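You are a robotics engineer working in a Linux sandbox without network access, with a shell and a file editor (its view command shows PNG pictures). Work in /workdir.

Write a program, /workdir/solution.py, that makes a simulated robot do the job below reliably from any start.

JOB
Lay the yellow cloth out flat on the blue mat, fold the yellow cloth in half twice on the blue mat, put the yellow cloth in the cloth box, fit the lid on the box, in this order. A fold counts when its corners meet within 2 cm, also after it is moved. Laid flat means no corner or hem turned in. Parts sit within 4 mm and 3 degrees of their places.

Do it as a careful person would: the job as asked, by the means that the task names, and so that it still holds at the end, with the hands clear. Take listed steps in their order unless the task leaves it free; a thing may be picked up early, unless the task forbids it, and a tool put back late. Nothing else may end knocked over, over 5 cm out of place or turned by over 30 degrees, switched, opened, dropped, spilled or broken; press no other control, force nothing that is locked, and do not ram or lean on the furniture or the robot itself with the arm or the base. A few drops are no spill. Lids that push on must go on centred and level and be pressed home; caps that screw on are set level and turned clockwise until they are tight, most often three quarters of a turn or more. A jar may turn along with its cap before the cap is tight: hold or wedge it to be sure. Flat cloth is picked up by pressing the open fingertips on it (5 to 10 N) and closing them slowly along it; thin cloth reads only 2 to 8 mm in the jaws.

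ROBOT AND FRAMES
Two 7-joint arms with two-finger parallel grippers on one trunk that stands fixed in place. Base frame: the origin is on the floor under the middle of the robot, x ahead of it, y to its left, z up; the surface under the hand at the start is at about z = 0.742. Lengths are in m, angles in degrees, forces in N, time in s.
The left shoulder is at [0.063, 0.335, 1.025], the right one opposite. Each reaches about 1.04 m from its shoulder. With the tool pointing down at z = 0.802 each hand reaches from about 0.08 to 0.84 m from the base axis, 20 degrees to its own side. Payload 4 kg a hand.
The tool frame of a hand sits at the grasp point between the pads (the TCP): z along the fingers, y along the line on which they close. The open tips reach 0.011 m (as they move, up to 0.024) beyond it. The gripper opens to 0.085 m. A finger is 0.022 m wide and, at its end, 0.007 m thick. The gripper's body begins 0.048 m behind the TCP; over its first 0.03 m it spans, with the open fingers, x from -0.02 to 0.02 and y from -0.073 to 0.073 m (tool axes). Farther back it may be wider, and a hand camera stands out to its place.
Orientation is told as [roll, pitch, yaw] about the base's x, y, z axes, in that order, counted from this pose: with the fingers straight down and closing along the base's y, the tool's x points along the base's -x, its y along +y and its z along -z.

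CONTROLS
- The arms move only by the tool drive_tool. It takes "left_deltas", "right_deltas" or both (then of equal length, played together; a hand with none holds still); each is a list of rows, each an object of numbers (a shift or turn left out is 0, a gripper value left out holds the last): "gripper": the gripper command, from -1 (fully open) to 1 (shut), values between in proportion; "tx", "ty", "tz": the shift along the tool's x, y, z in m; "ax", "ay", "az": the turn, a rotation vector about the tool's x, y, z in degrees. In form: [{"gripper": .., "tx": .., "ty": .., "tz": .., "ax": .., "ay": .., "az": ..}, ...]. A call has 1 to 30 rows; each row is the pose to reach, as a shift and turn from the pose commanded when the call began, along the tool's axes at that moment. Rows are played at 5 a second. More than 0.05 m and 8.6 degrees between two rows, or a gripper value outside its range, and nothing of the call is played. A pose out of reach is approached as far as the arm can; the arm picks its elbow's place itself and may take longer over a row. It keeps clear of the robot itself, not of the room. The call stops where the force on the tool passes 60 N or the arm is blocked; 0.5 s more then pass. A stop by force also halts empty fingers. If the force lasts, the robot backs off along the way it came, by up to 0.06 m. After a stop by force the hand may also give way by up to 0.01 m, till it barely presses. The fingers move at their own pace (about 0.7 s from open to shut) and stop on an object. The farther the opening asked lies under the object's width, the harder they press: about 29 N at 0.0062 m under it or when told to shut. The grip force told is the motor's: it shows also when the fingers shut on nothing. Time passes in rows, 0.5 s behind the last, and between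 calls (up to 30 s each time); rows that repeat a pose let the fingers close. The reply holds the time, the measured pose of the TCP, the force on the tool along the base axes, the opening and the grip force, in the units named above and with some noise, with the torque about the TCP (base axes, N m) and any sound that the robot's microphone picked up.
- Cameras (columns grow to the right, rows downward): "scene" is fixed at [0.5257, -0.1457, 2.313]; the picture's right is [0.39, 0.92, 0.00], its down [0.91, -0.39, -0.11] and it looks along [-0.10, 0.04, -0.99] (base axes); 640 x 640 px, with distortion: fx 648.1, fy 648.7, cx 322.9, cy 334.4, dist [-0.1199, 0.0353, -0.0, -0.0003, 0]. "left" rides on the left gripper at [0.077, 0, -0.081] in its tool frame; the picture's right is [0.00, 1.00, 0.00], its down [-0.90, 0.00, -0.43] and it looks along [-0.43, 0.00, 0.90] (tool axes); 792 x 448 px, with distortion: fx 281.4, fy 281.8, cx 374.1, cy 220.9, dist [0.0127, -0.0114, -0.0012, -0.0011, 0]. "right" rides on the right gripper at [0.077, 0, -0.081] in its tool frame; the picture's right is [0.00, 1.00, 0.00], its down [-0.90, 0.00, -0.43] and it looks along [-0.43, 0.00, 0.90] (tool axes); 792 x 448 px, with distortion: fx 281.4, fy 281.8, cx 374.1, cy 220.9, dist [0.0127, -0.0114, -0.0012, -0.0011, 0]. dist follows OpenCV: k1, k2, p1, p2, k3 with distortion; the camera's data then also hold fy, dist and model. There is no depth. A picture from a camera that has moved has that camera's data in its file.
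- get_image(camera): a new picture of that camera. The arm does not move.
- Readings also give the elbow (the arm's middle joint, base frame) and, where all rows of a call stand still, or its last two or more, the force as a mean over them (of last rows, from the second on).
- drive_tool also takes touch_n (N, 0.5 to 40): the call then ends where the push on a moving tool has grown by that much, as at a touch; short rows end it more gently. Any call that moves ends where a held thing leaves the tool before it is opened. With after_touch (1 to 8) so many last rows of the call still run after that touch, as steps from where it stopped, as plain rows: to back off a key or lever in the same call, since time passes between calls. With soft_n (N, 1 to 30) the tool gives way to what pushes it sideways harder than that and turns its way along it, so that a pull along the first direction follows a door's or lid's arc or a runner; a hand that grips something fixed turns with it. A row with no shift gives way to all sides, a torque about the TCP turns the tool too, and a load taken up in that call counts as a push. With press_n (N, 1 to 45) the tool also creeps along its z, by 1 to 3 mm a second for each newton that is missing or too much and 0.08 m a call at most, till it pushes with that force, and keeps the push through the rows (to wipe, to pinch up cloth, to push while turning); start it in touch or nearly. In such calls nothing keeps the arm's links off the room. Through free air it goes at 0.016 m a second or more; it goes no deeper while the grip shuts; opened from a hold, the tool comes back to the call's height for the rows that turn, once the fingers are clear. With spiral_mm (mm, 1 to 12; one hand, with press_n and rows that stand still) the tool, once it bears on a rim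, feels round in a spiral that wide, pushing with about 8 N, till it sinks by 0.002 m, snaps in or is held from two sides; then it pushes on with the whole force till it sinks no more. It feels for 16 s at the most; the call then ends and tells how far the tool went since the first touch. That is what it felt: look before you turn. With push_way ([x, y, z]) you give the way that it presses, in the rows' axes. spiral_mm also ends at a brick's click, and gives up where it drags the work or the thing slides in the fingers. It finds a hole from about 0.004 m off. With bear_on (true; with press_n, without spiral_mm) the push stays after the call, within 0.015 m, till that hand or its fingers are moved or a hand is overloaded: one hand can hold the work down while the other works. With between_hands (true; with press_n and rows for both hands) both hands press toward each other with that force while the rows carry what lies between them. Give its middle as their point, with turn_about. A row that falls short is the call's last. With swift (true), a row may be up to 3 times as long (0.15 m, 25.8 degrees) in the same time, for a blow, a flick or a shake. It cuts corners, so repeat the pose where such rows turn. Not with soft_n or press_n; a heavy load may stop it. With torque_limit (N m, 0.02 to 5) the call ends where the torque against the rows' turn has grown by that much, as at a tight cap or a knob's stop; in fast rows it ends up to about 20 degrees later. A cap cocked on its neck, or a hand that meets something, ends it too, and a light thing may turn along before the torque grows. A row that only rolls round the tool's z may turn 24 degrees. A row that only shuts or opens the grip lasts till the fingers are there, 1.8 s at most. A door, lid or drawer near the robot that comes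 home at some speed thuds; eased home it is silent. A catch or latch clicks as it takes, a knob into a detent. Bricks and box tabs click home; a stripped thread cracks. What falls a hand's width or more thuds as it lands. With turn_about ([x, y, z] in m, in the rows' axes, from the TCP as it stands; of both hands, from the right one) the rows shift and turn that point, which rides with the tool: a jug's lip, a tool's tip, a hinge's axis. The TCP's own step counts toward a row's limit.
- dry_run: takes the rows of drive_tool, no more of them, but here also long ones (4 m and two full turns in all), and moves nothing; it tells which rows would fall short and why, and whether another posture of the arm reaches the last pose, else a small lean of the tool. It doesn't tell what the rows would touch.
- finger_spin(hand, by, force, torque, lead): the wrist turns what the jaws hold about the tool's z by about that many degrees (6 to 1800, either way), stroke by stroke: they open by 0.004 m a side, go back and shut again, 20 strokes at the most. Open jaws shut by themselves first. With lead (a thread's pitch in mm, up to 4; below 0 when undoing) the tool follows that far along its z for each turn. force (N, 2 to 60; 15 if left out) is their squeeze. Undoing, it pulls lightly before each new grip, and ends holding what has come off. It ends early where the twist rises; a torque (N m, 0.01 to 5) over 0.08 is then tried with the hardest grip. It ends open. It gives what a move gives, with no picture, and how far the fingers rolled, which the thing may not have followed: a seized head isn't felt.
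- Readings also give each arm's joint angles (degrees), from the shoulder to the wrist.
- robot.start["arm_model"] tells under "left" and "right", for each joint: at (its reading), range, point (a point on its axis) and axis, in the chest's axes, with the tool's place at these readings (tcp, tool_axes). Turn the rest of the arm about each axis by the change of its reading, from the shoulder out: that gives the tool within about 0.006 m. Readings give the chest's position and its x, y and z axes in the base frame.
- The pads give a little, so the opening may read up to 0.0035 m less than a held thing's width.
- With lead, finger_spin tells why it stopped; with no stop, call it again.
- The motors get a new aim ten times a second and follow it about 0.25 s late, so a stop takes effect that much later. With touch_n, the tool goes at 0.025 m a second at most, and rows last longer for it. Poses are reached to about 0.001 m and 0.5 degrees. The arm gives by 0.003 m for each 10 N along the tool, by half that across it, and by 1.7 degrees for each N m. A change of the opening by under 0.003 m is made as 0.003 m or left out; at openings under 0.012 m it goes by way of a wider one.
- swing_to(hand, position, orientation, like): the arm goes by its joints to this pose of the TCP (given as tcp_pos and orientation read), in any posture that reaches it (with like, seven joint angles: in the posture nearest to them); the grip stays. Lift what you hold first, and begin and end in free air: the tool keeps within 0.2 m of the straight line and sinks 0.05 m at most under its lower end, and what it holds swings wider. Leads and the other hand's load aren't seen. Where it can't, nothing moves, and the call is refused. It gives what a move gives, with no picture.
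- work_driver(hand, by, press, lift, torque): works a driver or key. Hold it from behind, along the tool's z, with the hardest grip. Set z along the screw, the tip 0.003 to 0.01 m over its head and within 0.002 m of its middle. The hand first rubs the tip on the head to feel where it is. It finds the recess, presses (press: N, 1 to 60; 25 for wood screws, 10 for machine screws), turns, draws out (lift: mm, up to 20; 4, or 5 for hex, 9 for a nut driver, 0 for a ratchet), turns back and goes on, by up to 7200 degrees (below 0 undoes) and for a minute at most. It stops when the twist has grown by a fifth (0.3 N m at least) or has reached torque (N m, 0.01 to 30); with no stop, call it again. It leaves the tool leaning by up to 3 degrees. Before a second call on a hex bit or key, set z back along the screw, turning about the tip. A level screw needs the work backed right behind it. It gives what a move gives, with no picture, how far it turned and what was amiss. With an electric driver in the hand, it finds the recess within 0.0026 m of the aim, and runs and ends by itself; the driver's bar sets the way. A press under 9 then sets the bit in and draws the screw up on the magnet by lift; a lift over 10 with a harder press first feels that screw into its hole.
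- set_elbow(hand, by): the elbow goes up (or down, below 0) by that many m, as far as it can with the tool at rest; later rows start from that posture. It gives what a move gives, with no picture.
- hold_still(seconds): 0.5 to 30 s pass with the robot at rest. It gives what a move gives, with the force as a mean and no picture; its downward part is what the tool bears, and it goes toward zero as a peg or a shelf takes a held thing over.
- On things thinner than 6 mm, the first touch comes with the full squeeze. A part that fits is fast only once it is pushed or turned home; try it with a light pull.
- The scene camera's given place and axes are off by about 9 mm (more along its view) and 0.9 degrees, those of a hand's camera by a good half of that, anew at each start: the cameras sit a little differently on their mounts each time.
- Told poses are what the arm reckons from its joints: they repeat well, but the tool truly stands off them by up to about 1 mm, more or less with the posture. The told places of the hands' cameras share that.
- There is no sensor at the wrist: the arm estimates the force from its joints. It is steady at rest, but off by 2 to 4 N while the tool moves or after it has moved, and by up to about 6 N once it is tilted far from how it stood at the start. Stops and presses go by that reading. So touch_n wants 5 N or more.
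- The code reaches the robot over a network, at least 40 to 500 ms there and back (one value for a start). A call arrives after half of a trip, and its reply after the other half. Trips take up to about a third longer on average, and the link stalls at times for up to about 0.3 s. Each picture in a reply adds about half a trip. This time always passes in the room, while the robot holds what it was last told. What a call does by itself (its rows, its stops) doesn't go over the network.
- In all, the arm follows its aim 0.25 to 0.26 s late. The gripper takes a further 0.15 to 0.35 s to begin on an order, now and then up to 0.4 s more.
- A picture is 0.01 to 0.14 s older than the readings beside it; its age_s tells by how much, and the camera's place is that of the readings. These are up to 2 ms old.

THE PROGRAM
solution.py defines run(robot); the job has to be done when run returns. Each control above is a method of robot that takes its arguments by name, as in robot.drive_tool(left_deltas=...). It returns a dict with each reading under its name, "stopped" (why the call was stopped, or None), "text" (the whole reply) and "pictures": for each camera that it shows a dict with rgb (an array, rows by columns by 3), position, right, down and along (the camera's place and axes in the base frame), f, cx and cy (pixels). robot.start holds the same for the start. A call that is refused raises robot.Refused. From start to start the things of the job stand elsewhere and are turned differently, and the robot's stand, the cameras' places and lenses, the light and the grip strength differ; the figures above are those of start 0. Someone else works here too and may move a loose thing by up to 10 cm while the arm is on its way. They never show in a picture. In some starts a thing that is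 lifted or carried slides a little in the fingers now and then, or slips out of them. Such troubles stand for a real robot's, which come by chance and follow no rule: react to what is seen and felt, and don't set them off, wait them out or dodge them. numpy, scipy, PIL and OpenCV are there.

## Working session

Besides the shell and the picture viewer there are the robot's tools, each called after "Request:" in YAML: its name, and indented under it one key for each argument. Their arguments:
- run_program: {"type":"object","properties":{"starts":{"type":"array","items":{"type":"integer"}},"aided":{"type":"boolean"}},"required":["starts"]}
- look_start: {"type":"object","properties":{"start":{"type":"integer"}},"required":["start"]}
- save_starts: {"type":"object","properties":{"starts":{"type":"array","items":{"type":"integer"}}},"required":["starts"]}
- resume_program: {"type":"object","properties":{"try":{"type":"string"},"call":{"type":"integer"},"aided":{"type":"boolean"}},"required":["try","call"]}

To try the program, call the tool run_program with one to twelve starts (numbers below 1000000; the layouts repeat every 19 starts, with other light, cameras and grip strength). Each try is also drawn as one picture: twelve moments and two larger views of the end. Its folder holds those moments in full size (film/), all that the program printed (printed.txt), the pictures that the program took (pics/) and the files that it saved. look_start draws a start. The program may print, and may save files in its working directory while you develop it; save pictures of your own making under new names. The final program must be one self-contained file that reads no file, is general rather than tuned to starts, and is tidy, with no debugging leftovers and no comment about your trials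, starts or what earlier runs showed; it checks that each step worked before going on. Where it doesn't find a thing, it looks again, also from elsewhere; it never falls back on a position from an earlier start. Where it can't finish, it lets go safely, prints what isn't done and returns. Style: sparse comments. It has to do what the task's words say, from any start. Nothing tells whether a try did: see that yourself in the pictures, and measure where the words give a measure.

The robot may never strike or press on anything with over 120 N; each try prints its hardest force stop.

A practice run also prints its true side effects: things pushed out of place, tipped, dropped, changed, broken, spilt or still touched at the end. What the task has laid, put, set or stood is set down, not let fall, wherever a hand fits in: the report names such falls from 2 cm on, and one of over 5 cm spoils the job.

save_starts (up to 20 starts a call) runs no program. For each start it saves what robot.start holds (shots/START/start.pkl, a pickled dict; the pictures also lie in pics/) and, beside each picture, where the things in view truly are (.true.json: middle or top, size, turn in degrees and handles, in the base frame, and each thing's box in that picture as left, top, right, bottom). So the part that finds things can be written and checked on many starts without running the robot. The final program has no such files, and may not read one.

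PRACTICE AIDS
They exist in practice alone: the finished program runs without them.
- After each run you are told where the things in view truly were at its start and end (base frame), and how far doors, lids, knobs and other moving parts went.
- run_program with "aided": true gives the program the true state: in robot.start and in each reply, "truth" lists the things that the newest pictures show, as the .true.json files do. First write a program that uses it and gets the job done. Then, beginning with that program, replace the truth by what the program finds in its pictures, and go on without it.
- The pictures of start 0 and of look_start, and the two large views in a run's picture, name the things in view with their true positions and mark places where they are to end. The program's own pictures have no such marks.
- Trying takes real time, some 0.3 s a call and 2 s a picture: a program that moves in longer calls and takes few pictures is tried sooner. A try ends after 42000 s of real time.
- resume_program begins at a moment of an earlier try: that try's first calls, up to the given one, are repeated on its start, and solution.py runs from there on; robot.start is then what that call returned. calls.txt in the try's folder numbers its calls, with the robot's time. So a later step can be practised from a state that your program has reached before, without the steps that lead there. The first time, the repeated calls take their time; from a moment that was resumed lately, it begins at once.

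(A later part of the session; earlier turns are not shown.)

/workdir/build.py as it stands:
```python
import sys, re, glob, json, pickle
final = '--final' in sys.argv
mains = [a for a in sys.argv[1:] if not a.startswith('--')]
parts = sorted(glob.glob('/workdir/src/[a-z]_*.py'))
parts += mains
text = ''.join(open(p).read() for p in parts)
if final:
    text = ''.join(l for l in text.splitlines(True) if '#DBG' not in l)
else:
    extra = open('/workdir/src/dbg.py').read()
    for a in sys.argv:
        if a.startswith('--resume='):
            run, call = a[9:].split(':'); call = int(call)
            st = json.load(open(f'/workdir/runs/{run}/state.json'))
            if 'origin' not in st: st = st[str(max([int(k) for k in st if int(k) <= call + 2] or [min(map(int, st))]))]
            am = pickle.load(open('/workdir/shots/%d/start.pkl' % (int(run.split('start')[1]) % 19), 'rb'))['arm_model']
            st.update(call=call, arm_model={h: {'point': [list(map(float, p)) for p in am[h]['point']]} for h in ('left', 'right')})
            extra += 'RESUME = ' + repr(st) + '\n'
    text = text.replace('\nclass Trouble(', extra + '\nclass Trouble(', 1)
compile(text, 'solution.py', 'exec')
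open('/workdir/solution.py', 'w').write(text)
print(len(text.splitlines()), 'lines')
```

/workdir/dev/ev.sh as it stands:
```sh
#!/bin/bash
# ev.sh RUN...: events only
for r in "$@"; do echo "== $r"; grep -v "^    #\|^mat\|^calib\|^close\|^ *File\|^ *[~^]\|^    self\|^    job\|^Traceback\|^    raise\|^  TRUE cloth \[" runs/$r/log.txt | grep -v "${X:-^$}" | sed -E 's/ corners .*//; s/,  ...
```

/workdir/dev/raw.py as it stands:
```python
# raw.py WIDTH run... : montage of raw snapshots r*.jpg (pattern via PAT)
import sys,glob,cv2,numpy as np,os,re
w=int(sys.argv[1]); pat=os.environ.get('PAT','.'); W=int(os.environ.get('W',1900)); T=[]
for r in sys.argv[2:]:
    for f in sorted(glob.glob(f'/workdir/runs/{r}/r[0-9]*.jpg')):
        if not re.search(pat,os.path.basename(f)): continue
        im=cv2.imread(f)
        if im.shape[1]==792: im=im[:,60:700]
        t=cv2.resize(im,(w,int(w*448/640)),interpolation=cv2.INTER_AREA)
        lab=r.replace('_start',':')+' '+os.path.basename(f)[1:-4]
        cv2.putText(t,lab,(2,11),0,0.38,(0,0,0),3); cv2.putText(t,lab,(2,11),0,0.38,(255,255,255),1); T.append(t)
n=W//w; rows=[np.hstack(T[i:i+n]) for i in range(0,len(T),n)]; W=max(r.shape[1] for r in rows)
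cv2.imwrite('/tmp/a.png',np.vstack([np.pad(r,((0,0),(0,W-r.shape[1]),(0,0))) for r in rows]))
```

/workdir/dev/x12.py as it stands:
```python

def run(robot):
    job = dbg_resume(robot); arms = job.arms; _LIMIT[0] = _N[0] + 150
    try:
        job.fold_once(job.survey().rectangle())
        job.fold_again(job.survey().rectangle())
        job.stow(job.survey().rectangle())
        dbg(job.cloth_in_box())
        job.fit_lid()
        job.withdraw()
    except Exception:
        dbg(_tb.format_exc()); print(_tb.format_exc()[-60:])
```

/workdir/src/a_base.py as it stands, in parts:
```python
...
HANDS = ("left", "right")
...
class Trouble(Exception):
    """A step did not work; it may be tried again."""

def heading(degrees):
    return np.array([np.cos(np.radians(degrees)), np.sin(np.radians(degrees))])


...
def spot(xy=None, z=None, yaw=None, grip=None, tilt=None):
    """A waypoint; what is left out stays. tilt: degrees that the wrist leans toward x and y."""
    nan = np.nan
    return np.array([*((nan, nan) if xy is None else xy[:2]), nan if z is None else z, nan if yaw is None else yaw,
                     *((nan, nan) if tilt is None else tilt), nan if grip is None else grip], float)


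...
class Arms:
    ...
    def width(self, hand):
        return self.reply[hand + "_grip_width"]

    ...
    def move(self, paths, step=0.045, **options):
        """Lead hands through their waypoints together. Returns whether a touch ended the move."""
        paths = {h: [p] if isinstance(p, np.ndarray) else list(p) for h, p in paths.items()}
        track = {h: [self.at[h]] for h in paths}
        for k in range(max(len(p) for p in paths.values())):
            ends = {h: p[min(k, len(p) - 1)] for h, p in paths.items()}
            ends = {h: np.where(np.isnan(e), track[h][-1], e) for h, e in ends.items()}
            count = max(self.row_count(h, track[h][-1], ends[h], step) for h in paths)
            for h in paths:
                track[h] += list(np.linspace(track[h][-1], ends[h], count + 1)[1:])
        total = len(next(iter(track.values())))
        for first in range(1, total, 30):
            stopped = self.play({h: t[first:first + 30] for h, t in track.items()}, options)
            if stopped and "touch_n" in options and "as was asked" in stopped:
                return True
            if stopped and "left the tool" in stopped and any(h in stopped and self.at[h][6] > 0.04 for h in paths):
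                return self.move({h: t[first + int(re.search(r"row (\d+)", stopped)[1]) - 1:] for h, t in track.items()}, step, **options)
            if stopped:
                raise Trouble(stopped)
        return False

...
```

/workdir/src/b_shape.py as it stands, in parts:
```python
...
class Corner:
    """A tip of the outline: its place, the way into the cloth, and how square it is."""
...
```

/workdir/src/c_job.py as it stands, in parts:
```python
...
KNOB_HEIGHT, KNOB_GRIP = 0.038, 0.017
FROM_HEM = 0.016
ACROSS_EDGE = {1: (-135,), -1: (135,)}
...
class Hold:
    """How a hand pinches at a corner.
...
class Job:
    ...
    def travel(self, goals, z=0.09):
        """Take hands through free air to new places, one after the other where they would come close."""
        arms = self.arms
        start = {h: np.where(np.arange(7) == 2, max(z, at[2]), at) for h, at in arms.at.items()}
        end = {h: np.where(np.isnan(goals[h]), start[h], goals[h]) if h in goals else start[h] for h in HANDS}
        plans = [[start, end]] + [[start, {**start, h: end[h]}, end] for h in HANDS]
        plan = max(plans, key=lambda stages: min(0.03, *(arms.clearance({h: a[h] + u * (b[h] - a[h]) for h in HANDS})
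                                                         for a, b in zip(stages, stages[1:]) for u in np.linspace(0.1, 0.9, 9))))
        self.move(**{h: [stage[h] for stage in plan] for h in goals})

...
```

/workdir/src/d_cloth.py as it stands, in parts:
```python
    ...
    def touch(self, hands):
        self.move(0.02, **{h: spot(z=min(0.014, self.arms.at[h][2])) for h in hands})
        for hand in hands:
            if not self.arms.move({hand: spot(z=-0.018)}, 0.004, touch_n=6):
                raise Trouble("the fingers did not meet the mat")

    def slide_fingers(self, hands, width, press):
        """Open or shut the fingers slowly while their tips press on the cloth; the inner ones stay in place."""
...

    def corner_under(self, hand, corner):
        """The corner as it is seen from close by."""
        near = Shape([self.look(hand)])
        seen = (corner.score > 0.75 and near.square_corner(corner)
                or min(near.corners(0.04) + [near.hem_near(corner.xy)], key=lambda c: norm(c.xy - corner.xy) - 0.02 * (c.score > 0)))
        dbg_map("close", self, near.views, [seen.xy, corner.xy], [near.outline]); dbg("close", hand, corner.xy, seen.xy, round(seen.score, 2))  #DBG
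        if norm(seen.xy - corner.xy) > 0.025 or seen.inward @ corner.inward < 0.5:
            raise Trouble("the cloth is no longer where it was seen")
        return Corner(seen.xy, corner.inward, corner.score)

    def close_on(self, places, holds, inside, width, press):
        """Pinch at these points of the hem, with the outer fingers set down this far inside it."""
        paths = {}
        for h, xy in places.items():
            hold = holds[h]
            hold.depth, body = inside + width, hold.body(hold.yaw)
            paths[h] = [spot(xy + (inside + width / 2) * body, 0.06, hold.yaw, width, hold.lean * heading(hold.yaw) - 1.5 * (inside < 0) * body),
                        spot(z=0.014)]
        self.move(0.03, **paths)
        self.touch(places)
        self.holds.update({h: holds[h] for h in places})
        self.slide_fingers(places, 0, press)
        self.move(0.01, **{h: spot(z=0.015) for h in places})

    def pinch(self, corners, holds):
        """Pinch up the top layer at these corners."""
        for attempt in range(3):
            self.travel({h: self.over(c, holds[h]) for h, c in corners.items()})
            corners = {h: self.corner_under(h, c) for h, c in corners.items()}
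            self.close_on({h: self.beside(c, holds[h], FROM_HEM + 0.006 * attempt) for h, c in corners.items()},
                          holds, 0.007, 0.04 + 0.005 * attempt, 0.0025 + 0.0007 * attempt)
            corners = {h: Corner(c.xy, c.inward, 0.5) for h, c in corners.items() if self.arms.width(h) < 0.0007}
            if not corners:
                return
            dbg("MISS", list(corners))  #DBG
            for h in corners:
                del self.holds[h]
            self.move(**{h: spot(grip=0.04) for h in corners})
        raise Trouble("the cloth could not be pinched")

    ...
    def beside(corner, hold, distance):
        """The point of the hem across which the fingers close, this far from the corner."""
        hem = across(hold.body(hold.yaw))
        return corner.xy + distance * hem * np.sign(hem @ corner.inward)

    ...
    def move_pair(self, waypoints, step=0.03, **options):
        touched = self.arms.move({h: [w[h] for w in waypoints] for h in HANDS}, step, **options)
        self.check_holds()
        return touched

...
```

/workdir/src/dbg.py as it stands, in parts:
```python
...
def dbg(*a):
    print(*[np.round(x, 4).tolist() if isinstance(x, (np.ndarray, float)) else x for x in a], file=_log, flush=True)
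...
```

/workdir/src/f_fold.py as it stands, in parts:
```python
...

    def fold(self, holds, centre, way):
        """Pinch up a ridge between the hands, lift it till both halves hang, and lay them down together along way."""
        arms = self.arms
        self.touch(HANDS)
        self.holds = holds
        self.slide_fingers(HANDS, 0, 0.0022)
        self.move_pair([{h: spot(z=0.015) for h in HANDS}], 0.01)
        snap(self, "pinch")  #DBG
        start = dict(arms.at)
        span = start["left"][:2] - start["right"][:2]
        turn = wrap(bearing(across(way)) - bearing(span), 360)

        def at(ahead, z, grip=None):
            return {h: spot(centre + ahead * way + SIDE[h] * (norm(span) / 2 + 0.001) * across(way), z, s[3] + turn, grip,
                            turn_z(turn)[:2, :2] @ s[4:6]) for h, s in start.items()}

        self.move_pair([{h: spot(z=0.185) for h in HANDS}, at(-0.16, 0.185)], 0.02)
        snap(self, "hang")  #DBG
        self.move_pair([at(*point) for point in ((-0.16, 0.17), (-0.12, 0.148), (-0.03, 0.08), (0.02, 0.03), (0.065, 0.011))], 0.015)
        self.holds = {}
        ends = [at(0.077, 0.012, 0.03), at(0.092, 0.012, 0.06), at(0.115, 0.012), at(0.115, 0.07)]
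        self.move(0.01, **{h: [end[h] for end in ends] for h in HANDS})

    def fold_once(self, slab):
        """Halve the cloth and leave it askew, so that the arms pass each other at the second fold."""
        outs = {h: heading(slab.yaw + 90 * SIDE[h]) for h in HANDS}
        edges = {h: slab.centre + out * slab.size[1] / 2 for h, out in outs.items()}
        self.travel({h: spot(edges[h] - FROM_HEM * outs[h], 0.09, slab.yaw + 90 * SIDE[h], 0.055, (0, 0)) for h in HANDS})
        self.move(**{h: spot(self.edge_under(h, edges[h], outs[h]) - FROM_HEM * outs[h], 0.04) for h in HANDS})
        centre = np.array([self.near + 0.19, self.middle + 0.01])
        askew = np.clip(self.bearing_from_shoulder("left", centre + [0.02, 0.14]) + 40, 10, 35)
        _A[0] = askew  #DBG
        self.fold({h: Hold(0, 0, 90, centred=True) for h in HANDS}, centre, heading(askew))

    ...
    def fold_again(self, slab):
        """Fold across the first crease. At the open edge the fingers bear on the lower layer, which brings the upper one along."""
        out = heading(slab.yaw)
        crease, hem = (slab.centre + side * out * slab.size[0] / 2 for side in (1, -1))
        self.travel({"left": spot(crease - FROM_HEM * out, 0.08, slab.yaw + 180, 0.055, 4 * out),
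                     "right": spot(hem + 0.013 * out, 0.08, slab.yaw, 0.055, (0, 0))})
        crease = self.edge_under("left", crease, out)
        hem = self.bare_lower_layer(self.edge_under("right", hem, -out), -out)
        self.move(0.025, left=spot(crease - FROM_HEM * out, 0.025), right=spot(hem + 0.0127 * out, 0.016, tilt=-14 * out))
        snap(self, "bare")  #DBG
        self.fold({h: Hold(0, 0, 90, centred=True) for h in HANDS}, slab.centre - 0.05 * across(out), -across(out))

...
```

View /tmp/a.png

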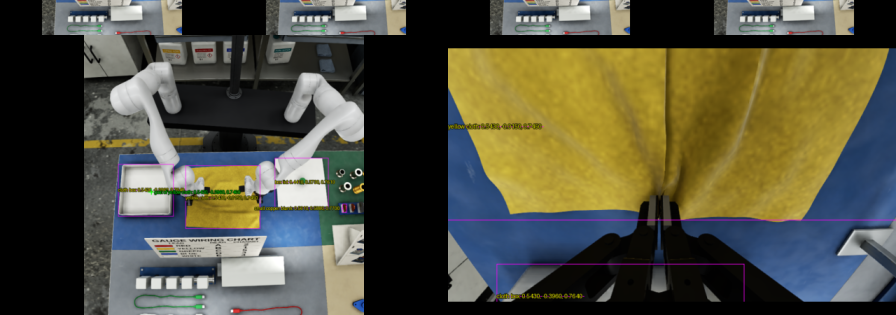

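```bash
cd /workdir && grep "#16[89]" runs/030_start1/log.txt | cut -c1-200; tail -3 runs/030_start1/calls.txt; grep -h "^    #" runs/0{09,10,11,12,13,14,15,16,17,18,19}*/log.txt | awk '{for(i=1;i<=NF;i++) if($i=="w"){w=$(i+1); g=$(i+2)}; z=$6+0; h=$3; if (pw[h]>0.03 && w<0.02 && z<0.006) printf "%.0f:%.1f/%.0f ", pw[h]*1000, w*1000, g; pw[h]=w}'
```

```text
    #168 t=386.6 l [-0.02, 0.1979, 0.0012] err 0.0033 yaw 90 F [-1.3, 0.0, 4.8] w 0.008 6.9 q [-3, 54, -42, 95, 45, 50, 26] 
    #168 t=386.6 r [-0.0185, -0.1216, 0.0006] err 0.0024 yaw -90 F [-1.5, -2.2, 3.6] w 0.002 30.5 q [6, 50, -20, 90, 22, 44, 60] 
    #169 t=388.0 l [-0.0211, 0.1983, 0.0156] err 0.0006 yaw 90 F [-0.8, 1.1, -0.4] w 0.0 25.1 q [-4, 52, -43, 95, 44, 51, 27] stopped in row 2 (left hand): the held thing left the tool; the commanded 
    #169 t=388.0 r [-0.0187, -0.1218, 0.0148] err 0.0007 yaw -90 F [1.1, -1.4, -2.1] w 0.002 30.8 q [5, 48, -21, 90, 21, 46, 61] stopped in row 2 (left hand): the held thing left the tool; the command
167 377.5 s drive_tool
168 386.6 s drive_tool
169 388.0 s drive_tool
30:2.1/33 30:1.6/41 30:1.6/41 30:0.4/40 30:2.0/31 30:2.0/30 30:1.5/26 30:1.9/31 30:2.1/33 30:1.6/33 30:1.6/33 30:2.1/26 30:6.0/4 30:0.0/21 30:0.9/26 30:0.0/20 30:1.6/41 30:1.6/41 30:1.6/41 30:0.0/33 30:0.4/41 30:1.6/40 30:1.7/34 30:0.0/28 40:2.0/31 40:2.0/31 50:1.5/31 50:2.0/8 40:2.0/31 40:2.0/30 40:2.5/11 40:2.0/31 40:2.0/30 40:2.0/31 40:2.0/31 40:2.0/31 40:2.0/31 40:2.0/31 56:2.7/31 65:3.2/31 50:10.7/31 45:3.2/31 45:6.5/23 60:3.2/30 58:8.5/30 40:2.0/31 40:2.0/31 60:3.2/9 60:12.5/27 
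```

```bash
cd /workdir && python3 - <<'E'
s=open('src/d_cloth.py').read()
s=s.replace('''        self.move(0.03, **paths)
        self.touch(places)
        self.holds.update({h: holds[h] for h in places})
        self.slide_fingers(places, 0, press)
        self.move(0.01, **{h: spot(z=0.015) for h in places})
''','''        self.move(0.03, **paths)
        return self.pinch_here({h: holds[h] for h in places}, press)
''')
s=s.replace('''    def corner_under''','''    def pinch_here(self, holds, press):
        """Press the open fingertips on the cloth, shut them and lift a little. Returns the hands that got nothing."""
        self.touch(holds)
        self.holds.update(holds)
        with suppress(Slipped):
            self.slide_fingers(holds, 0, press)
        with suppress(Slipped):
            self.move(0.01, **{h: [spot(z=0.015, grip=0), spot()] for h in holds})
        empty = [h for h in holds if self.arms.width(h) < 0.0007]
        if empty: dbg("MISS", empty)  #DBG
        for h in empty:
            del self.holds[h]
        return empty

    def corner_under''')
a=s.index('            self.close_on({h: self.beside'); b=s.index('        raise Trouble("the cloth could not be pinched")')
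s=s[:a]+'''            empty = self.close_on({h: self.beside(c, holds[h], FROM_HEM + 0.006 * attempt) for h, c in corners.items()},
                                  holds, 0.007, 0.04 + 0.004 * attempt, 0.0025 + 0.0007 * attempt)
            if not empty:
                return
            corners = {h: Corner(corners[h].xy, corners[h].inward, 0.5) for h in empty}
'''+s[b:]
open('src/d_cloth.py','w').write(s)
s=open('src/a_base.py').read()
s=s.replace('''def heading(''','''class Slipped(Trouble):
    """Something has left the fingers."""


def heading(''',1)
s=s.replace('''                raise Trouble(stopped)''','''                raise (Slipped if "left the tool" in stopped else Trouble)(stopped)''')
s=s.replace('''any(h in stopped and self.at[h][6] > 0.04 for h in paths)''','''any(h + " hand" in stopped and self.at[h][6] > 0.04 for h in paths)''')
open('src/a_base.py','w').write(s)
s=open('src/f_fold.py').read()
s=s.replace('''    def fold(self, holds, centre, way):''','''    def fold(self, centre, way):''').replace('{h: Hold(0, 0, 90, centred=True) for h in HANDS}, ','')
s=s.replace('''        arms = self.arms
        self.touch(HANDS)
        self.holds = holds
        self.slide_fingers(HANDS, 0, 0.0022)
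        self.move_pair([{h: spot(z=0.015) for h in HANDS}], 0.01)
''','''        arms, empty = self.arms, HANDS
        for press in (0.0022, 0.0026, 0.003):
            empty = self.pinch_here({h: Hold(0, 0, 90, centred=True) for h in empty}, press)
            if not empty:
                break
            self.move(**{h: [spot(z=0.035), spot(grip=PINCH)] for h in empty})
        else:
            raise Trouble("the cloth could not be pinched")
''').replace("0.055, (0, 0))","PINCH, (0, 0))").replace("0.055, 4 * out","PINCH, 4 * out")
open('src/f_fold.py','w').write(s)
s=open('src/c_job.py').read()
s=s.replace("FROM_HEM = 0.016","FROM_HEM, PINCH = 0.016, 0.047")
open('src/c_job.py','w').write(s)
E
python3 build.py dev/x12.py --resume=015_start1:157
```

```text
1426 lines
```

Request:
resume_program:
  try: "015_start1"
  call: 157
  aided: true

```text
start 1: the program ran to its end; ended at 668 s after 150 calls; force stops 0; side effects: none; picture: runs/031_start1/film.png
truly, at the start (base frame, m): yellow cloth middle [0.502, -0.035, 0.761], its own corners [[0.467, -0.006, 0.743], [0.407, -0.074, 0.745], [0.493, -0.112, 0.743], [0.623, 0.081, 0.743]], 27% lying open; blue mat top [0.556, -0.048, 0.742], turned -174.0 degrees; cloth box top [0.543, -0.396, 0.746], turned -84.0 degrees; box lid middle [0.572, 0.291, 0.761], turned 13.0 degrees; cloth box middle [0.543, -0.396, 0.764], turned -84.0 degrees
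truly, at the end (base frame, m): yellow cloth middle [0.554, -0.351, 0.758], its own corners [[0.465, -0.3, 0.754], [0.475, -0.297, 0.748], [0.63, -0.224, 0.801], [0.563, -0.246, 0.791]], 29% lying open; blue mat top [0.556, -0.048, 0.742], turned -174.0 degrees; cloth box top [0.544, -0.392, 0.746], turned -84.0 degrees; box lid middle [0.543, -0.395, 0.801], turned 6.0 degrees; cloth box middle [0.544, -0.392, 0.764], turned -84.0 degrees; flanged steel tube middle [0.456, 0.596, 0.77], turned -84.0 degrees; short steel stub middle [0.377, 0.583, 0.758], turned -84.0 degrees; small copper blank middle [0.561, 0.588, 0.77], turned 6.0 degrees; flanged steel tube middle [0.379, 0.659, 0.77], turned -84.0 degrees; small copper blank middle [0.557, 0.632, 0.77], turned 6.0 degrees; bronze bellows middle [0.458, 0.672, 0.777], turned -84.0 degrees; large steel blank middle [0.552, 0.676, 0.777], turned 6.0 degrees
  ^^^^^^^^^^^^^^^^^^^^^^^^^^^^^^^^
RuntimeError: call limit
```

```bash
cd /workdir; dev/ev.sh 031_start1; W=1600 python3 dev/raw.py 400 031_start1
```

```text
== 031_start1
[160] survey cover 1.001 rect 0.352x0.352 yaw 0 misfit 0.007
edge left [-0.001,0.177,-0.173]
edge right [-0.001,0.173,-0.175]
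-- 170 pinch (-132 245 1) (-202 -102 3) (108 -169 1) (177 180 8) top 30 gaps []
-- 172 hang (-194 235 25) (-198 -117 22) (-184 -122 24) (-177 232 27) top 199 gaps [14,17]
[177] survey cover 0.522 rect 0.182x0.356 yaw 12 misfit 0.007
edge left [-0.0099,0.1765,-0.1763]
edge right [0.0002,0.1799,-0.1783]
edge right [-0.0073,0.178,-0.1781]
edge right [-0.0021,0.1782,-0.178]
-- 195 bare (-118 232 4) (-121 -117 6) (-117 -121 1) (-115 234 1) top 8 gaps [5,7]
-- 201 pinch (-116 216 3) (-115 -103 5) (-108 -120 1) (-111 225 1) top 32 gaps [10,18]
-- 203 hang (-106 179 24) (-105 159 21) (72 82 1) (1 204 1) top 200 gaps [20,112,117]
[208] survey cover 0.351 rect 0.239x0.214 yaw 9 misfit 0.056
measure box [-0.0527,-0.3453] -0.4962 [0.25,0.25]
  TRUE cloth box [-0.0529,-0.3463,0.022] yaw 0.4 tilt 0
-- 219 gather (-113 85 2) (-110 91 1) (72 83 1) (-29 142 1) top 40 gaps [7,95,101,117]
measure box [-0.0528,-0.3454] -0.5278 [0.25,0.25]
  TRUE cloth box [-0.0529,-0.3463,0.022] yaw 0.4 tilt 0
[230] boxed cover 0.330 rect 0.183x0.295 yaw -28 misfit 0.075
-- 231 boxed (-120 -246 13) (-111 -245 6) (44 -183 49) (-22 -200 57) top 58 gaps [11,68,112,117]
False
knob [-0.079,0.428] 0.038
knob [-0.079,0.428] 0.038
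held [-0.077,0.43] 1.0 0.254 0.0
  TRUE box lid [-0.0783,0.4279,0.031] yaw -0.6 tilt 0
TROUBLE stopped in row 6 (left hand): the held thing left the tool; the commanded pose is now the measured one
find knob [-0.078,0.369]
  TRUE box lid [-0.0735,0.3742,0.019] yaw -1.6 tilt 0
knob [-0.074,0.373] 0.038
knob [-0.073,0.373] 0.038
held [-0.0724,0.3741] -0.8354 0.2525 0.7
  TRUE box lid [-0.0725,0.3741,0.031] yaw -1.6 tilt 0
TROUBLE stopped in row 8 (left hand): the held thing left the tool; the commanded pose is now the measured one
find knob [-0.072,0.273]
  TRUE box lid [-0.0669,0.2781,0.019] yaw -1.6 tilt 0
knob [-0.068,0.278] 0.038
knob [-0.068,0.278] 0.038
held [-0.0683,0.2795] -0.9526 0.2531 0.94
  TRUE box lid [-0.0679,0.2782,0.031] yaw -1.6 tilt 0
find knob [-0.075,0.039]
  TRUE box lid [-0.069,0.0422,0.019] yaw -0.6 tilt 0
measure box [-0.0526,-0.3456] -0.4831 [0.2499,0.2499]
  TRUE cloth box [-0.0529,-0.3463,0.022] yaw 0.4 tilt 0
knob [-0.069,0.043] 0.038
knob [-0.069,0.043] 0.038
held [-0.0693,0.0434] -1.128 0.2525 0.92
  TRUE box lid [-0.0699,0.0433,0.031] yaw -0.6 tilt 0
held [-0.0522,-0.3459] 1.926 0.2532 0.78
  TRUE box lid [-0.0528,-0.3453,0.078] yaw 2.4 tilt 0
seat [-0.0526,-0.3454,0.0577] 0.056
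find knob [-0.048,-0.351]
  TRUE box lid [-0.0528,-0.3453,0.059] yaw 0.4 tilt 1
heights [0.0007,-0.0015]
    step()
    for step in (self.let_go,lambda: self.park("left"),lambda: self.park("right")):
    stopped = self.play({h: t[first:first + 30] for h,t in track.items()},options)
    if _N[0] > _LIMIT[0]: raise RuntimeError("call limit")
RuntimeError: call limit
```

```bash
cd /workdir; ls; wc -l src/*.py; cat src/f_fold.py
```

```text
build.py
dev
loc
pics
runs
shots
solution.py
src
start0
  492 src/a_base.py
   87 src/b_shape.py
  121 src/c_job.py
  156 src/d_cloth.py
   84 src/dbg.py
  158 src/e_spread.py
  113 src/f_fold.py
  153 src/g_lid.py
   49 src/z_run.py
 1413 total

    # ------------------------------------------------------------ folding

    def edge_under(self, hand, xy, out, length=CLOTH):
        """The middle of a straight edge, as it is seen from close by."""
        shape, axes = Shape([self.look(hand)]), np.array([out, across(out)])
        local = (shape.outline - xy) @ axes.T
        beside = local[abs(local[:, 0] + 0.035) < 0.025, 1]
        parts = local[(abs(local) < [0.025, 0.04]).all(1), 0], beside[abs(beside - length / 2) < 0.025], beside[abs(beside + length / 2) < 0.025]
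        dbg_map("edge", self, shape.views, [xy], [shape.outline]); dbg("edge", hand, [round(float(np.median(p)), 4) if len(p) else None for p in parts])  #DBG
        if min(map(len, parts)) < 6:
            raise Trouble("the cloth is no longer where it was seen")
        hem, one_end, other_end = map(np.median, parts)
        return xy + np.array([hem + shape.grid.cell / 2, (one_end + other_end) / 2]) @ axes

    def fold(self, centre, way):
        """Pinch up a ridge between the hands, lift it till both halves hang, and lay them down together along way."""
        arms, empty = self.arms, HANDS
        for press in (0.0022, 0.0026, 0.003):
            empty = self.pinch_here({h: Hold(0, 0, 90, centred=True) for h in empty}, press)
            if not empty:
                break
            self.move(**{h: [spot(z=0.035), spot(grip=PINCH)] for h in empty})
        else:
            raise Trouble("the cloth could not be pinched")
        snap(self, "pinch")  #DBG
        start = dict(arms.at)
        span = start["left"][:2] - start["right"][:2]
        turn = wrap(bearing(across(way)) - bearing(span), 360)

        def at(ahead, z, grip=None):
            return {h: spot(centre + ahead * way + SIDE[h] * (norm(span) / 2 + 0.001) * across(way), z, s[3] + turn, grip,
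                            turn_z(turn)[:2, :2] @ s[4:6]) for h, s in start.items()}

        self.move_pair([{h: spot(z=0.185) for h in HANDS}, at(-0.16, 0.185)], 0.02)
        snap(self, "hang")  #DBG
        self.move_pair([at(*point) for point in ((-0.16, 0.17), (-0.12, 0.148), (-0.03, 0.08), (0.02, 0.03), (0.065, 0.011))], 0.015)
        self.holds = {}
        ends = [at(0.077, 0.012, 0.03), at(0.092, 0.012, 0.06), at(0.115, 0.012), at(0.115, 0.07)]
        self.move(0.01, **{h: [end[h] for end in ends] for h in HANDS})

    def fold_once(self, slab):
        """Halve the cloth and leave it askew, so that the arms pass each other at the second fold."""
        outs = {h: heading(slab.yaw + 90 * SIDE[h]) for h in HANDS}
        edges = {h: slab.centre + out * slab.size[1] / 2 for h, out in outs.items()}
        self.travel({h: spot(edges[h] - FROM_HEM * outs[h], 0.09, slab.yaw + 90 * SIDE[h], PINCH, (0, 0)) for h in HANDS})
        self.move(**{h: spot(self.edge_under(h, edges[h], outs[h]) - FROM_HEM * outs[h], 0.04) for h in HANDS})
        centre = np.array([self.near + 0.19, self.middle + 0.01])
        askew = np.clip(self.bearing_from_shoulder("left", centre + [0.02, 0.14]) + 40, 10, 35)
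        _A[0] = askew  #DBG
        self.fold(centre, heading(askew))

    def bare_lower_layer(self, hem, out):
        """Push the upper layer back from the open edge. Returns the middle of the lower layer's hem."""
        push = 0.012
        for _ in range(3):
            self.move(right=spot(hem - 0.013 * out, 0.03))
            self.touch(["right"])
            self.move(0.004, right=[spot(z=self.arms.at["right"][2] - 0.001), spot(hem - (0.013 + push) * out), spot(z=0.01)])
            self.move(right=spot(z=0.08))
            before, hem = hem, self.edge_under("right", hem, out)
            push = (before - hem) @ out
            if push < 0.003:
                return hem
        raise Trouble("the two layers do not lie edge on edge")

    def fold_again(self, slab):
        """Fold across the first crease. At the open edge the fingers bear on the lower layer, which brings the upper one along."""
        out = heading(slab.yaw)
        crease, hem = (slab.centre + side * out * slab.size[0] / 2 for side in (1, -1))
        self.travel({"left": spot(crease - FROM_HEM * out, 0.08, slab.yaw + 180, PINCH, 4 * out),
                     "right": spot(hem + 0.013 * out, 0.08, slab.yaw, PINCH, (0, 0))})
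        crease = self.edge_under("left", crease, out)
        hem = self.bare_lower_layer(self.edge_under("right", hem, -out), -out)
        self.move(0.025, left=spot(crease - FROM_HEM * out, 0.025), right=spot(hem + 0.0127 * out, 0.016, tilt=-14 * out))
        snap(self, "bare")  #DBG
        self.fold(slab.centre - 0.05 * across(out), -across(out))

    def stow(self, slab):
        """Gather all layers at the second crease and lay the cloth in the box."""
        body = heading(slab.yaw + 90)
        edge, hold = slab.centre - body * slab.size[1] / 2, Hold(slab.yaw - 180, 0, -90)
        self.park("left")
        self.measure_box()
        self.travel({"right": spot(edge + 0.03 * body, 0.09, hold.yaw, 0.065, (0, 0))})
        seen = Shape([self.look("right")]).hem_near(edge)
        if norm(seen.xy - edge) > 0.008:
            raise Trouble("the cloth is no longer where it was seen")
        self.close_on({"right": seen.xy}, {"right": hold}, -0.005, 0.065, 0.004)
        snap(self, "gather")  #DBG
        if self.arms.width("right") < 0.003:
            self.release()
            raise Trouble("the fingers did not gather all layers")
        box, body = self.box, heading(self.box.yaw + 90)
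        self.move(0.02, right=[spot(z=0.18), spot(box.centre + 0.105 * body, yaw=box.yaw - 180, tilt=-1.5 * body)])
        self.check_holds()
        self.move(0.015, right=[spot(box.centre + way * body, z) for way, z in ((0.105, 0.13), (0.075, 0.11), (0.01, 0.055), (-0.03, 0.02))])
        self.check_holds()
        self.release()
        self.move(0.02, right=[spot(box.centre - 0.053 * body, grip=0), spot(z=0.035)])
        self.move(0.008, right=[spot(box.centre - 0.06 * body, 0.012), spot(z=0.03)])
        _A[0] = 0  #DBG

    def cloth_in_box(self):
        """Whether the cloth lies in the box, still folded."""
        self.measure_box()
        try:
            shape = Shape([self.look("right")], 0.007)
        except Trouble:
            return False
        dbg_shape(self, shape, "boxed"); snap(self, "boxed")  #DBG
        slab = shape.rectangle()
        return self.box.distance(shape.outline).max() < 0 and abs(slab.size - CLOTH / 2).max() < 0.018 and shape.misfit(slab) < 0.025
```

```bash
cd /workdir; cat src/c_job.py src/d_cloth.py
```

```text
# ---------------------------------------------------------------- the job

LID_PARK = np.array([-0.08, 0.43])
KNOB_HEIGHT, KNOB_GRIP = 0.038, 0.017
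FROM_HEM, PINCH = 0.016, 0.047
ACROSS_EDGE = {1: (-135,), -1: (135,)}
STEPS = ("laying the cloth flat", "the first fold", "the second fold", "putting the cloth in the box", "fitting the lid")


class Hold:
    """How a hand pinches at a corner.

    offset: bearing into the cloth less the hand's yaw. lean: the hand's tilt about its closing line.
    depth: how much cloth, from the hem on, goes into the pinch. centred: whether both fingers travel alike."""

    def __init__(self, yaw, lean, offset, cost=0.0, centred=False):
        self.yaw, self.lean, self.offset, self.cost, self.centred, self.depth = yaw, lean, offset, cost, centred, 0.047

    def body(self, yaw):
        """The way in which the cloth leaves the fingers."""
        return heading(yaw + 90 * np.sign(wrap(self.offset, 360)))


class Job:
    def __init__(self, robot):
        self.robot, self.frame = robot, Frame()
        self.arms = Arms(robot, self.frame)
        self.mounts = {camera: np.zeros(6) for camera in ("scene",) + HANDS}
        self.lid = self.box = None
        self.holds = {}
        self.done = 0

    def look(self, camera):
        picture = self.robot.get_image(camera=camera)["pictures"][camera]
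        return View(picture, self.frame, self.mounts[camera], camera if camera in HANDS else None)

    def bearing_from_shoulder(self, hand, xy):
        return bearing(xy - self.frame.from_base(self.arms.shoulder[hand])[:2])

    def easy_yaw(self, hand, xy, spare=25):
        """A yaw near zero that the wrist takes over xy."""
        side = SIDE[hand]
        return side * max(0.0, side * self.bearing_from_shoulder(hand, xy) + spare)

    def move(self, step=0.045, **paths):
        self.arms.move(paths, step)

    def rise(self, hand, z=0.11):
        return spot(z=max(z, self.arms.at[hand][2]))

    def travel(self, goals, z=0.09):
        """Take hands through free air to new places, one after the other where they would come close."""
        arms = self.arms
        start = {h: np.where(np.arange(7) == 2, max(z, at[2]), at) for h, at in arms.at.items()}
        end = {h: np.where(np.isnan(goals[h]), start[h], goals[h]) if h in goals else start[h] for h in HANDS}
        plans = [[start, end]] + [[start, {**start, h: end[h]}, end] for h in HANDS]
        plan = max(plans, key=lambda stages: min(0.03, *(arms.clearance({h: a[h] + u * (b[h] - a[h]) for h in HANDS})
                                                         for a, b in zip(stages, stages[1:]) for u in np.linspace(0.1, 0.9, 9))))
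        self.move(**{h: [stage[h] for stage in plan] for h in goals})

    def viewpoint(self, hand, xy, z=0.3):
        return spot(xy, z, self.easy_yaw(hand, np.array(xy), 10), OPEN, (0, 0))

    def park(self, hand):
        self.travel({hand: self.viewpoint(hand, (-0.1, 0.43 * SIDE[hand]))})

    # ------------------------------------------------------------ getting ready

    def get_ready(self):
        arms = self.arms
        try:
            self.move(**{h: spot(arms.shoulder[h][:2] + [0.32, -0.02 * SIDE[h]], 0.31, grip=OPEN) for h in HANDS})
        except Trouble:
            pass
        for hand in HANDS:
            arms.swing_home(hand)
        views = [self.look(h) for h in HANDS]
        self.find_mat(views)
        self.find_box_and_lid()
        views += self.calibrate()
        self.refine_mat(views)

    def find_mat(self, views):
        mat = locate_mat(views) or locate_mat(views + [self.look("scene")])
        if mat is None:
            raise Trouble("the mat is not in sight")
        self.frame.shift(mat.centre, mat.yaw)
        self.refine_mat(views)

    def refine_mat(self, views):
        mat = Slab((0, 0), 0, MAT, 0, 0)
        if fit_slabs([(mat, views, blueness, 0.08)])[0] > 0.4:
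            self.frame.shift(mat.centre, mat.yaw)
            for slab in filter(None, (self.lid, self.box)):
                slab.centre, slab.yaw = (slab.centre - mat.centre) @ turn_z(mat.yaw)[:2, :2], slab.yaw - mat.yaw
        self.arms.adopt()
        dbg("mat", self.frame.origin, bearing(self.frame.axes[:, 0]), _T.get("blue mat"))  #DBG

    def find_box_and_lid(self):
        self.move(**{h: spot((-0.06, 0.3 * SIDE[h]), 0.33, self.easy_yaw(h, np.array([-0.06, 0.3 * SIDE[h]])), OPEN, (0, 0)) for h in HANDS})
        views = [self.look(h) for h in HANDS]
        self.lid = locate_lid(views)
        self.box = self.lid and locate_box(views, self.lid)
        if not self.box:
            raise Trouble("the box or its lid is not in sight")

    def calibrate(self):
        """Measure how the hand cameras sit, on the lid and on the box."""
        slabs = {"left": self.lid, "right": self.box}
        views = {h: [] for h in HANDS}
        for turn, z, aside in ((175, 0.27, 0), (100, 0.22, 0), (25, 0.27, 0.1), (25, 0.27, -0.1)):
            self.move(**{h: spot(s.centre + [0, aside], z, self.easy_yaw(h, s.centre, turn)) for h, s in slabs.items()})
            for h in HANDS:
                views[h].append(self.look(h))
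        for h, slab in slabs.items():
            quality = fit_slabs([(slab, views[h], whiteness, 0.15)], [self.mounts[h]])
            dbg("calib", h, quality, self.mounts[h], slab.centre, slab.yaw, slab.size)  #DBG
        dbg_truth(self.frame, "box lid"); dbg_truth(self.frame, "cloth box"); dbg_state(self)  #DBG
        return views["left"] + views["right"]

    # ------------------------------------------------------------ handling cloth

    @property
    def middle(self):
        """The y at which the cloth is laid: halfway between box and lid."""
        return (self.box.corners()[:, 1].max() + LID_PARK[1] - LID / 2) / 2

    @property
    def near(self):
        """The least x to which the cloth is laid."""
        return max(0.012 - MAT[0] / 2, self.frame.from_base([0.24, 0, 0])[0])

    def survey(self):
        self.travel({h: self.viewpoint(h, (-0.09, self.middle + 0.15 * SIDE[h]), 0.33) for h in HANDS})
        shape = Shape([self.look(h) for h in HANDS])
        dbg_shape(self, shape, "survey")  #DBG
        return shape

    def survey_with(self, hand):
        views = []
        for y in (0.06, 0.24):
            self.travel({hand: self.viewpoint(hand, (-0.11, self.middle + SIDE[hand] * y), 0.33)})
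            views.append(self.look(hand))
        shape = Shape(views)
        dbg_shape(self, shape, "survey1")  #DBG
        return shape

    def holding(self, hand, xy, z, inward):
        """The waypoint at which the held corner points this way, as far as the wrist's range allows."""
        side, toward, hold = SIDE[hand], self.bearing_from_shoulder(hand, xy), self.holds[hand]
        about = np.clip(side * (self.arms.at[hand][3] - toward), 120, 165)
        turn = about + wrap(side * (bearing(inward) - hold.offset - toward) - about, 360)
        yaw = toward + side * np.clip(turn, -3, 285)
        return spot(xy, z, yaw, None, hold.lean * heading(yaw))

    def plan_hold(self, hand, corner, offsets):
        """The handiest pinch that closes along one of the corner's hems; None if there is none.

        The offsets are given for the left hand, the preferred ones first."""
        side, xy = SIDE[hand], corner.xy + 0.03 * corner.inward
        if self.box.distance(xy) < 0.035:
            return None
        toward = self.bearing_from_shoulder(hand, xy)
        options = []
        for rank, offset in enumerate(offsets):
            for skew in range(-30, 31, 10):
                turn = (side * (bearing(corner.inward) + skew - side * offset - toward) + 3) % 360 - 3
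                options += [Hold(toward + side * turn, lean, side * offset - skew, 2 * abs(skew) + abs(lean) + 30 * rank)
                            for lean in range(-24, 25, 4) if turn < 280]
        for hold in sorted(options, key=lambda option: option.cost):
            axes = self.arms.leaning(hold.lean * heading(hold.yaw)) @ turn_z(hold.yaw) @ DOWN
            camera = at_height(xy, 0) + np.array([[0.1, 0.025, -0.11], [0.1, -0.025, -0.11]]) @ axes.T
            if camera[:, 0].max() < SIGN_X and self.arms.reaches(hand, self.frame.to_base(at_height(xy, 0.02)), self.frame.axes @ axes):
                return hold
        return None

    @staticmethod
    def over(corner, hold):
        return spot(corner.xy + 0.03 * corner.inward, 0.09, hold.yaw, OPEN, hold.lean * heading(hold.yaw))

    def touch(self, hands):
        self.move(0.02, **{h: spot(z=min(0.014, self.arms.at[h][2])) for h in hands})
        for hand in hands:
            if not self.arms.move({hand: spot(z=-0.018)}, 0.004, touch_n=6):
                raise Trouble("the fingers did not meet the mat")

    def slide_fingers(self, hands, width, press):
        """Open or shut the fingers slowly while their tips press on the cloth; the inner ones stay in place."""
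        paths = {}
        for h in hands:
            at = self.arms.at[h]
            first = at[6]
            widths = np.arange(first, 0.0149, -0.005) if width < first else [first, *np.arange(0.015, width + 0.001, 0.005)]
            paths[h] = [spot(at[:2] + self.holds[h].body(at[3]) * (first - w) / 2 * (not self.holds[h].centred), grip=w,
                             z=at[2] - press + finger_shortfall(first) - finger_shortfall(w) + 0.0003 * (k % 2))
                        for k, w in enumerate(widths)] + [spot(grip=width)]
        self.move(**paths)

    def pinch_here(self, holds, press):
        """Press the open fingertips on the cloth, shut them and lift a little. Returns the hands that got nothing."""
        self.touch(holds)
        self.holds.update(holds)
        with suppress(Slipped):
            self.slide_fingers(holds, 0, press)
        with suppress(Slipped):
            self.move(0.01, **{h: [spot(z=0.015, grip=0), spot()] for h in holds})
        empty = [h for h in holds if self.arms.width(h) < 0.0007]
        if empty: dbg("MISS", empty)  #DBG
        for h in empty:
            del self.holds[h]
        return empty

    def corner_under(self, hand, corner):
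        """The corner as it is seen from close by."""
        near = Shape([self.look(hand)])
        seen = (corner.score > 0.75 and near.square_corner(corner)
                or min(near.corners(0.04) + [near.hem_near(corner.xy)], key=lambda c: norm(c.xy - corner.xy) - 0.02 * (c.score > 0)))
        dbg_map("close", self, near.views, [seen.xy, corner.xy], [near.outline]); dbg("close", hand, corner.xy, seen.xy, round(seen.score, 2))  #DBG
        if norm(seen.xy - corner.xy) > 0.025 or seen.inward @ corner.inward < 0.5:
            raise Trouble("the cloth is no longer where it was seen")
        return Corner(seen.xy, corner.inward, corner.score)

    def close_on(self, places, holds, inside, width, press):
        """Pinch at these points of the hem, with the outer fingers set down this far inside it."""
        paths = {}
        for h, xy in places.items():
            hold = holds[h]
            hold.depth, body = inside + width, hold.body(hold.yaw)
            paths[h] = [spot(xy + (inside + width / 2) * body, 0.06, hold.yaw, width, hold.lean * heading(hold.yaw) - 1.5 * (inside < 0) * body),
                        spot(z=0.014)]
        self.move(0.03, **paths)
        return self.pinch_here({h: holds[h] for h in places}, press)

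    def pinch(self, corners, holds):
        """Pinch up the top layer at these corners."""
        for attempt in range(3):
            self.travel({h: self.over(c, holds[h]) for h, c in corners.items()})
            corners = {h: self.corner_under(h, c) for h, c in corners.items()}
            empty = self.close_on({h: self.beside(c, holds[h], FROM_HEM + 0.006 * attempt) for h, c in corners.items()},
                                  holds, 0.007, 0.04 + 0.004 * attempt, 0.0025 + 0.0007 * attempt)
            if not empty:
                return
            corners = {h: Corner(corners[h].xy, corners[h].inward, 0.5) for h in empty}
        raise Trouble("the cloth could not be pinched")

    @staticmethod
    def beside(corner, hold, distance):
        """The point of the hem across which the fingers close, this far from the corner."""
        hem = across(hold.body(hold.yaw))
        return corner.xy + distance * hem * np.sign(hem @ corner.inward)

    def check_holds(self):
        for hand in self.holds:
            if self.arms.width(hand) < 0.0004:
                raise Trouble(f"the {hand} hand has lost the cloth")

    def release(self):
        """Set the pinched cloth down and draw the pleat out with the opening fingers."""
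        hands = list(self.holds)
        self.touch(hands)
        self.slide_fingers(hands, round(max(hold.depth for hold in self.holds.values()) / 0.005 + 2) * 0.005, 0.0018)
        self.holds = {}
        self.move(0.02, **{h: spot(z=0.06) for h in hands})

    def pair(self, x, z, gap, body):
        """Waypoints of both hands holding an edge along y, with the cloth toward +x (body 1) or -x (body -1)."""
        return {h: self.holding(h, np.array([x, self.middle + SIDE[h] * gap / 2]), z, (body, -SIDE[h])) for h in HANDS}

    def move_pair(self, waypoints, step=0.03, **options):
        touched = self.arms.move({h: [w[h] for w in waypoints] for h in HANDS}, step, **options)
        self.check_holds()
        return touched

    def gap(self):
        return norm(self.arms.tip("left") - self.arms.tip("right"))
```

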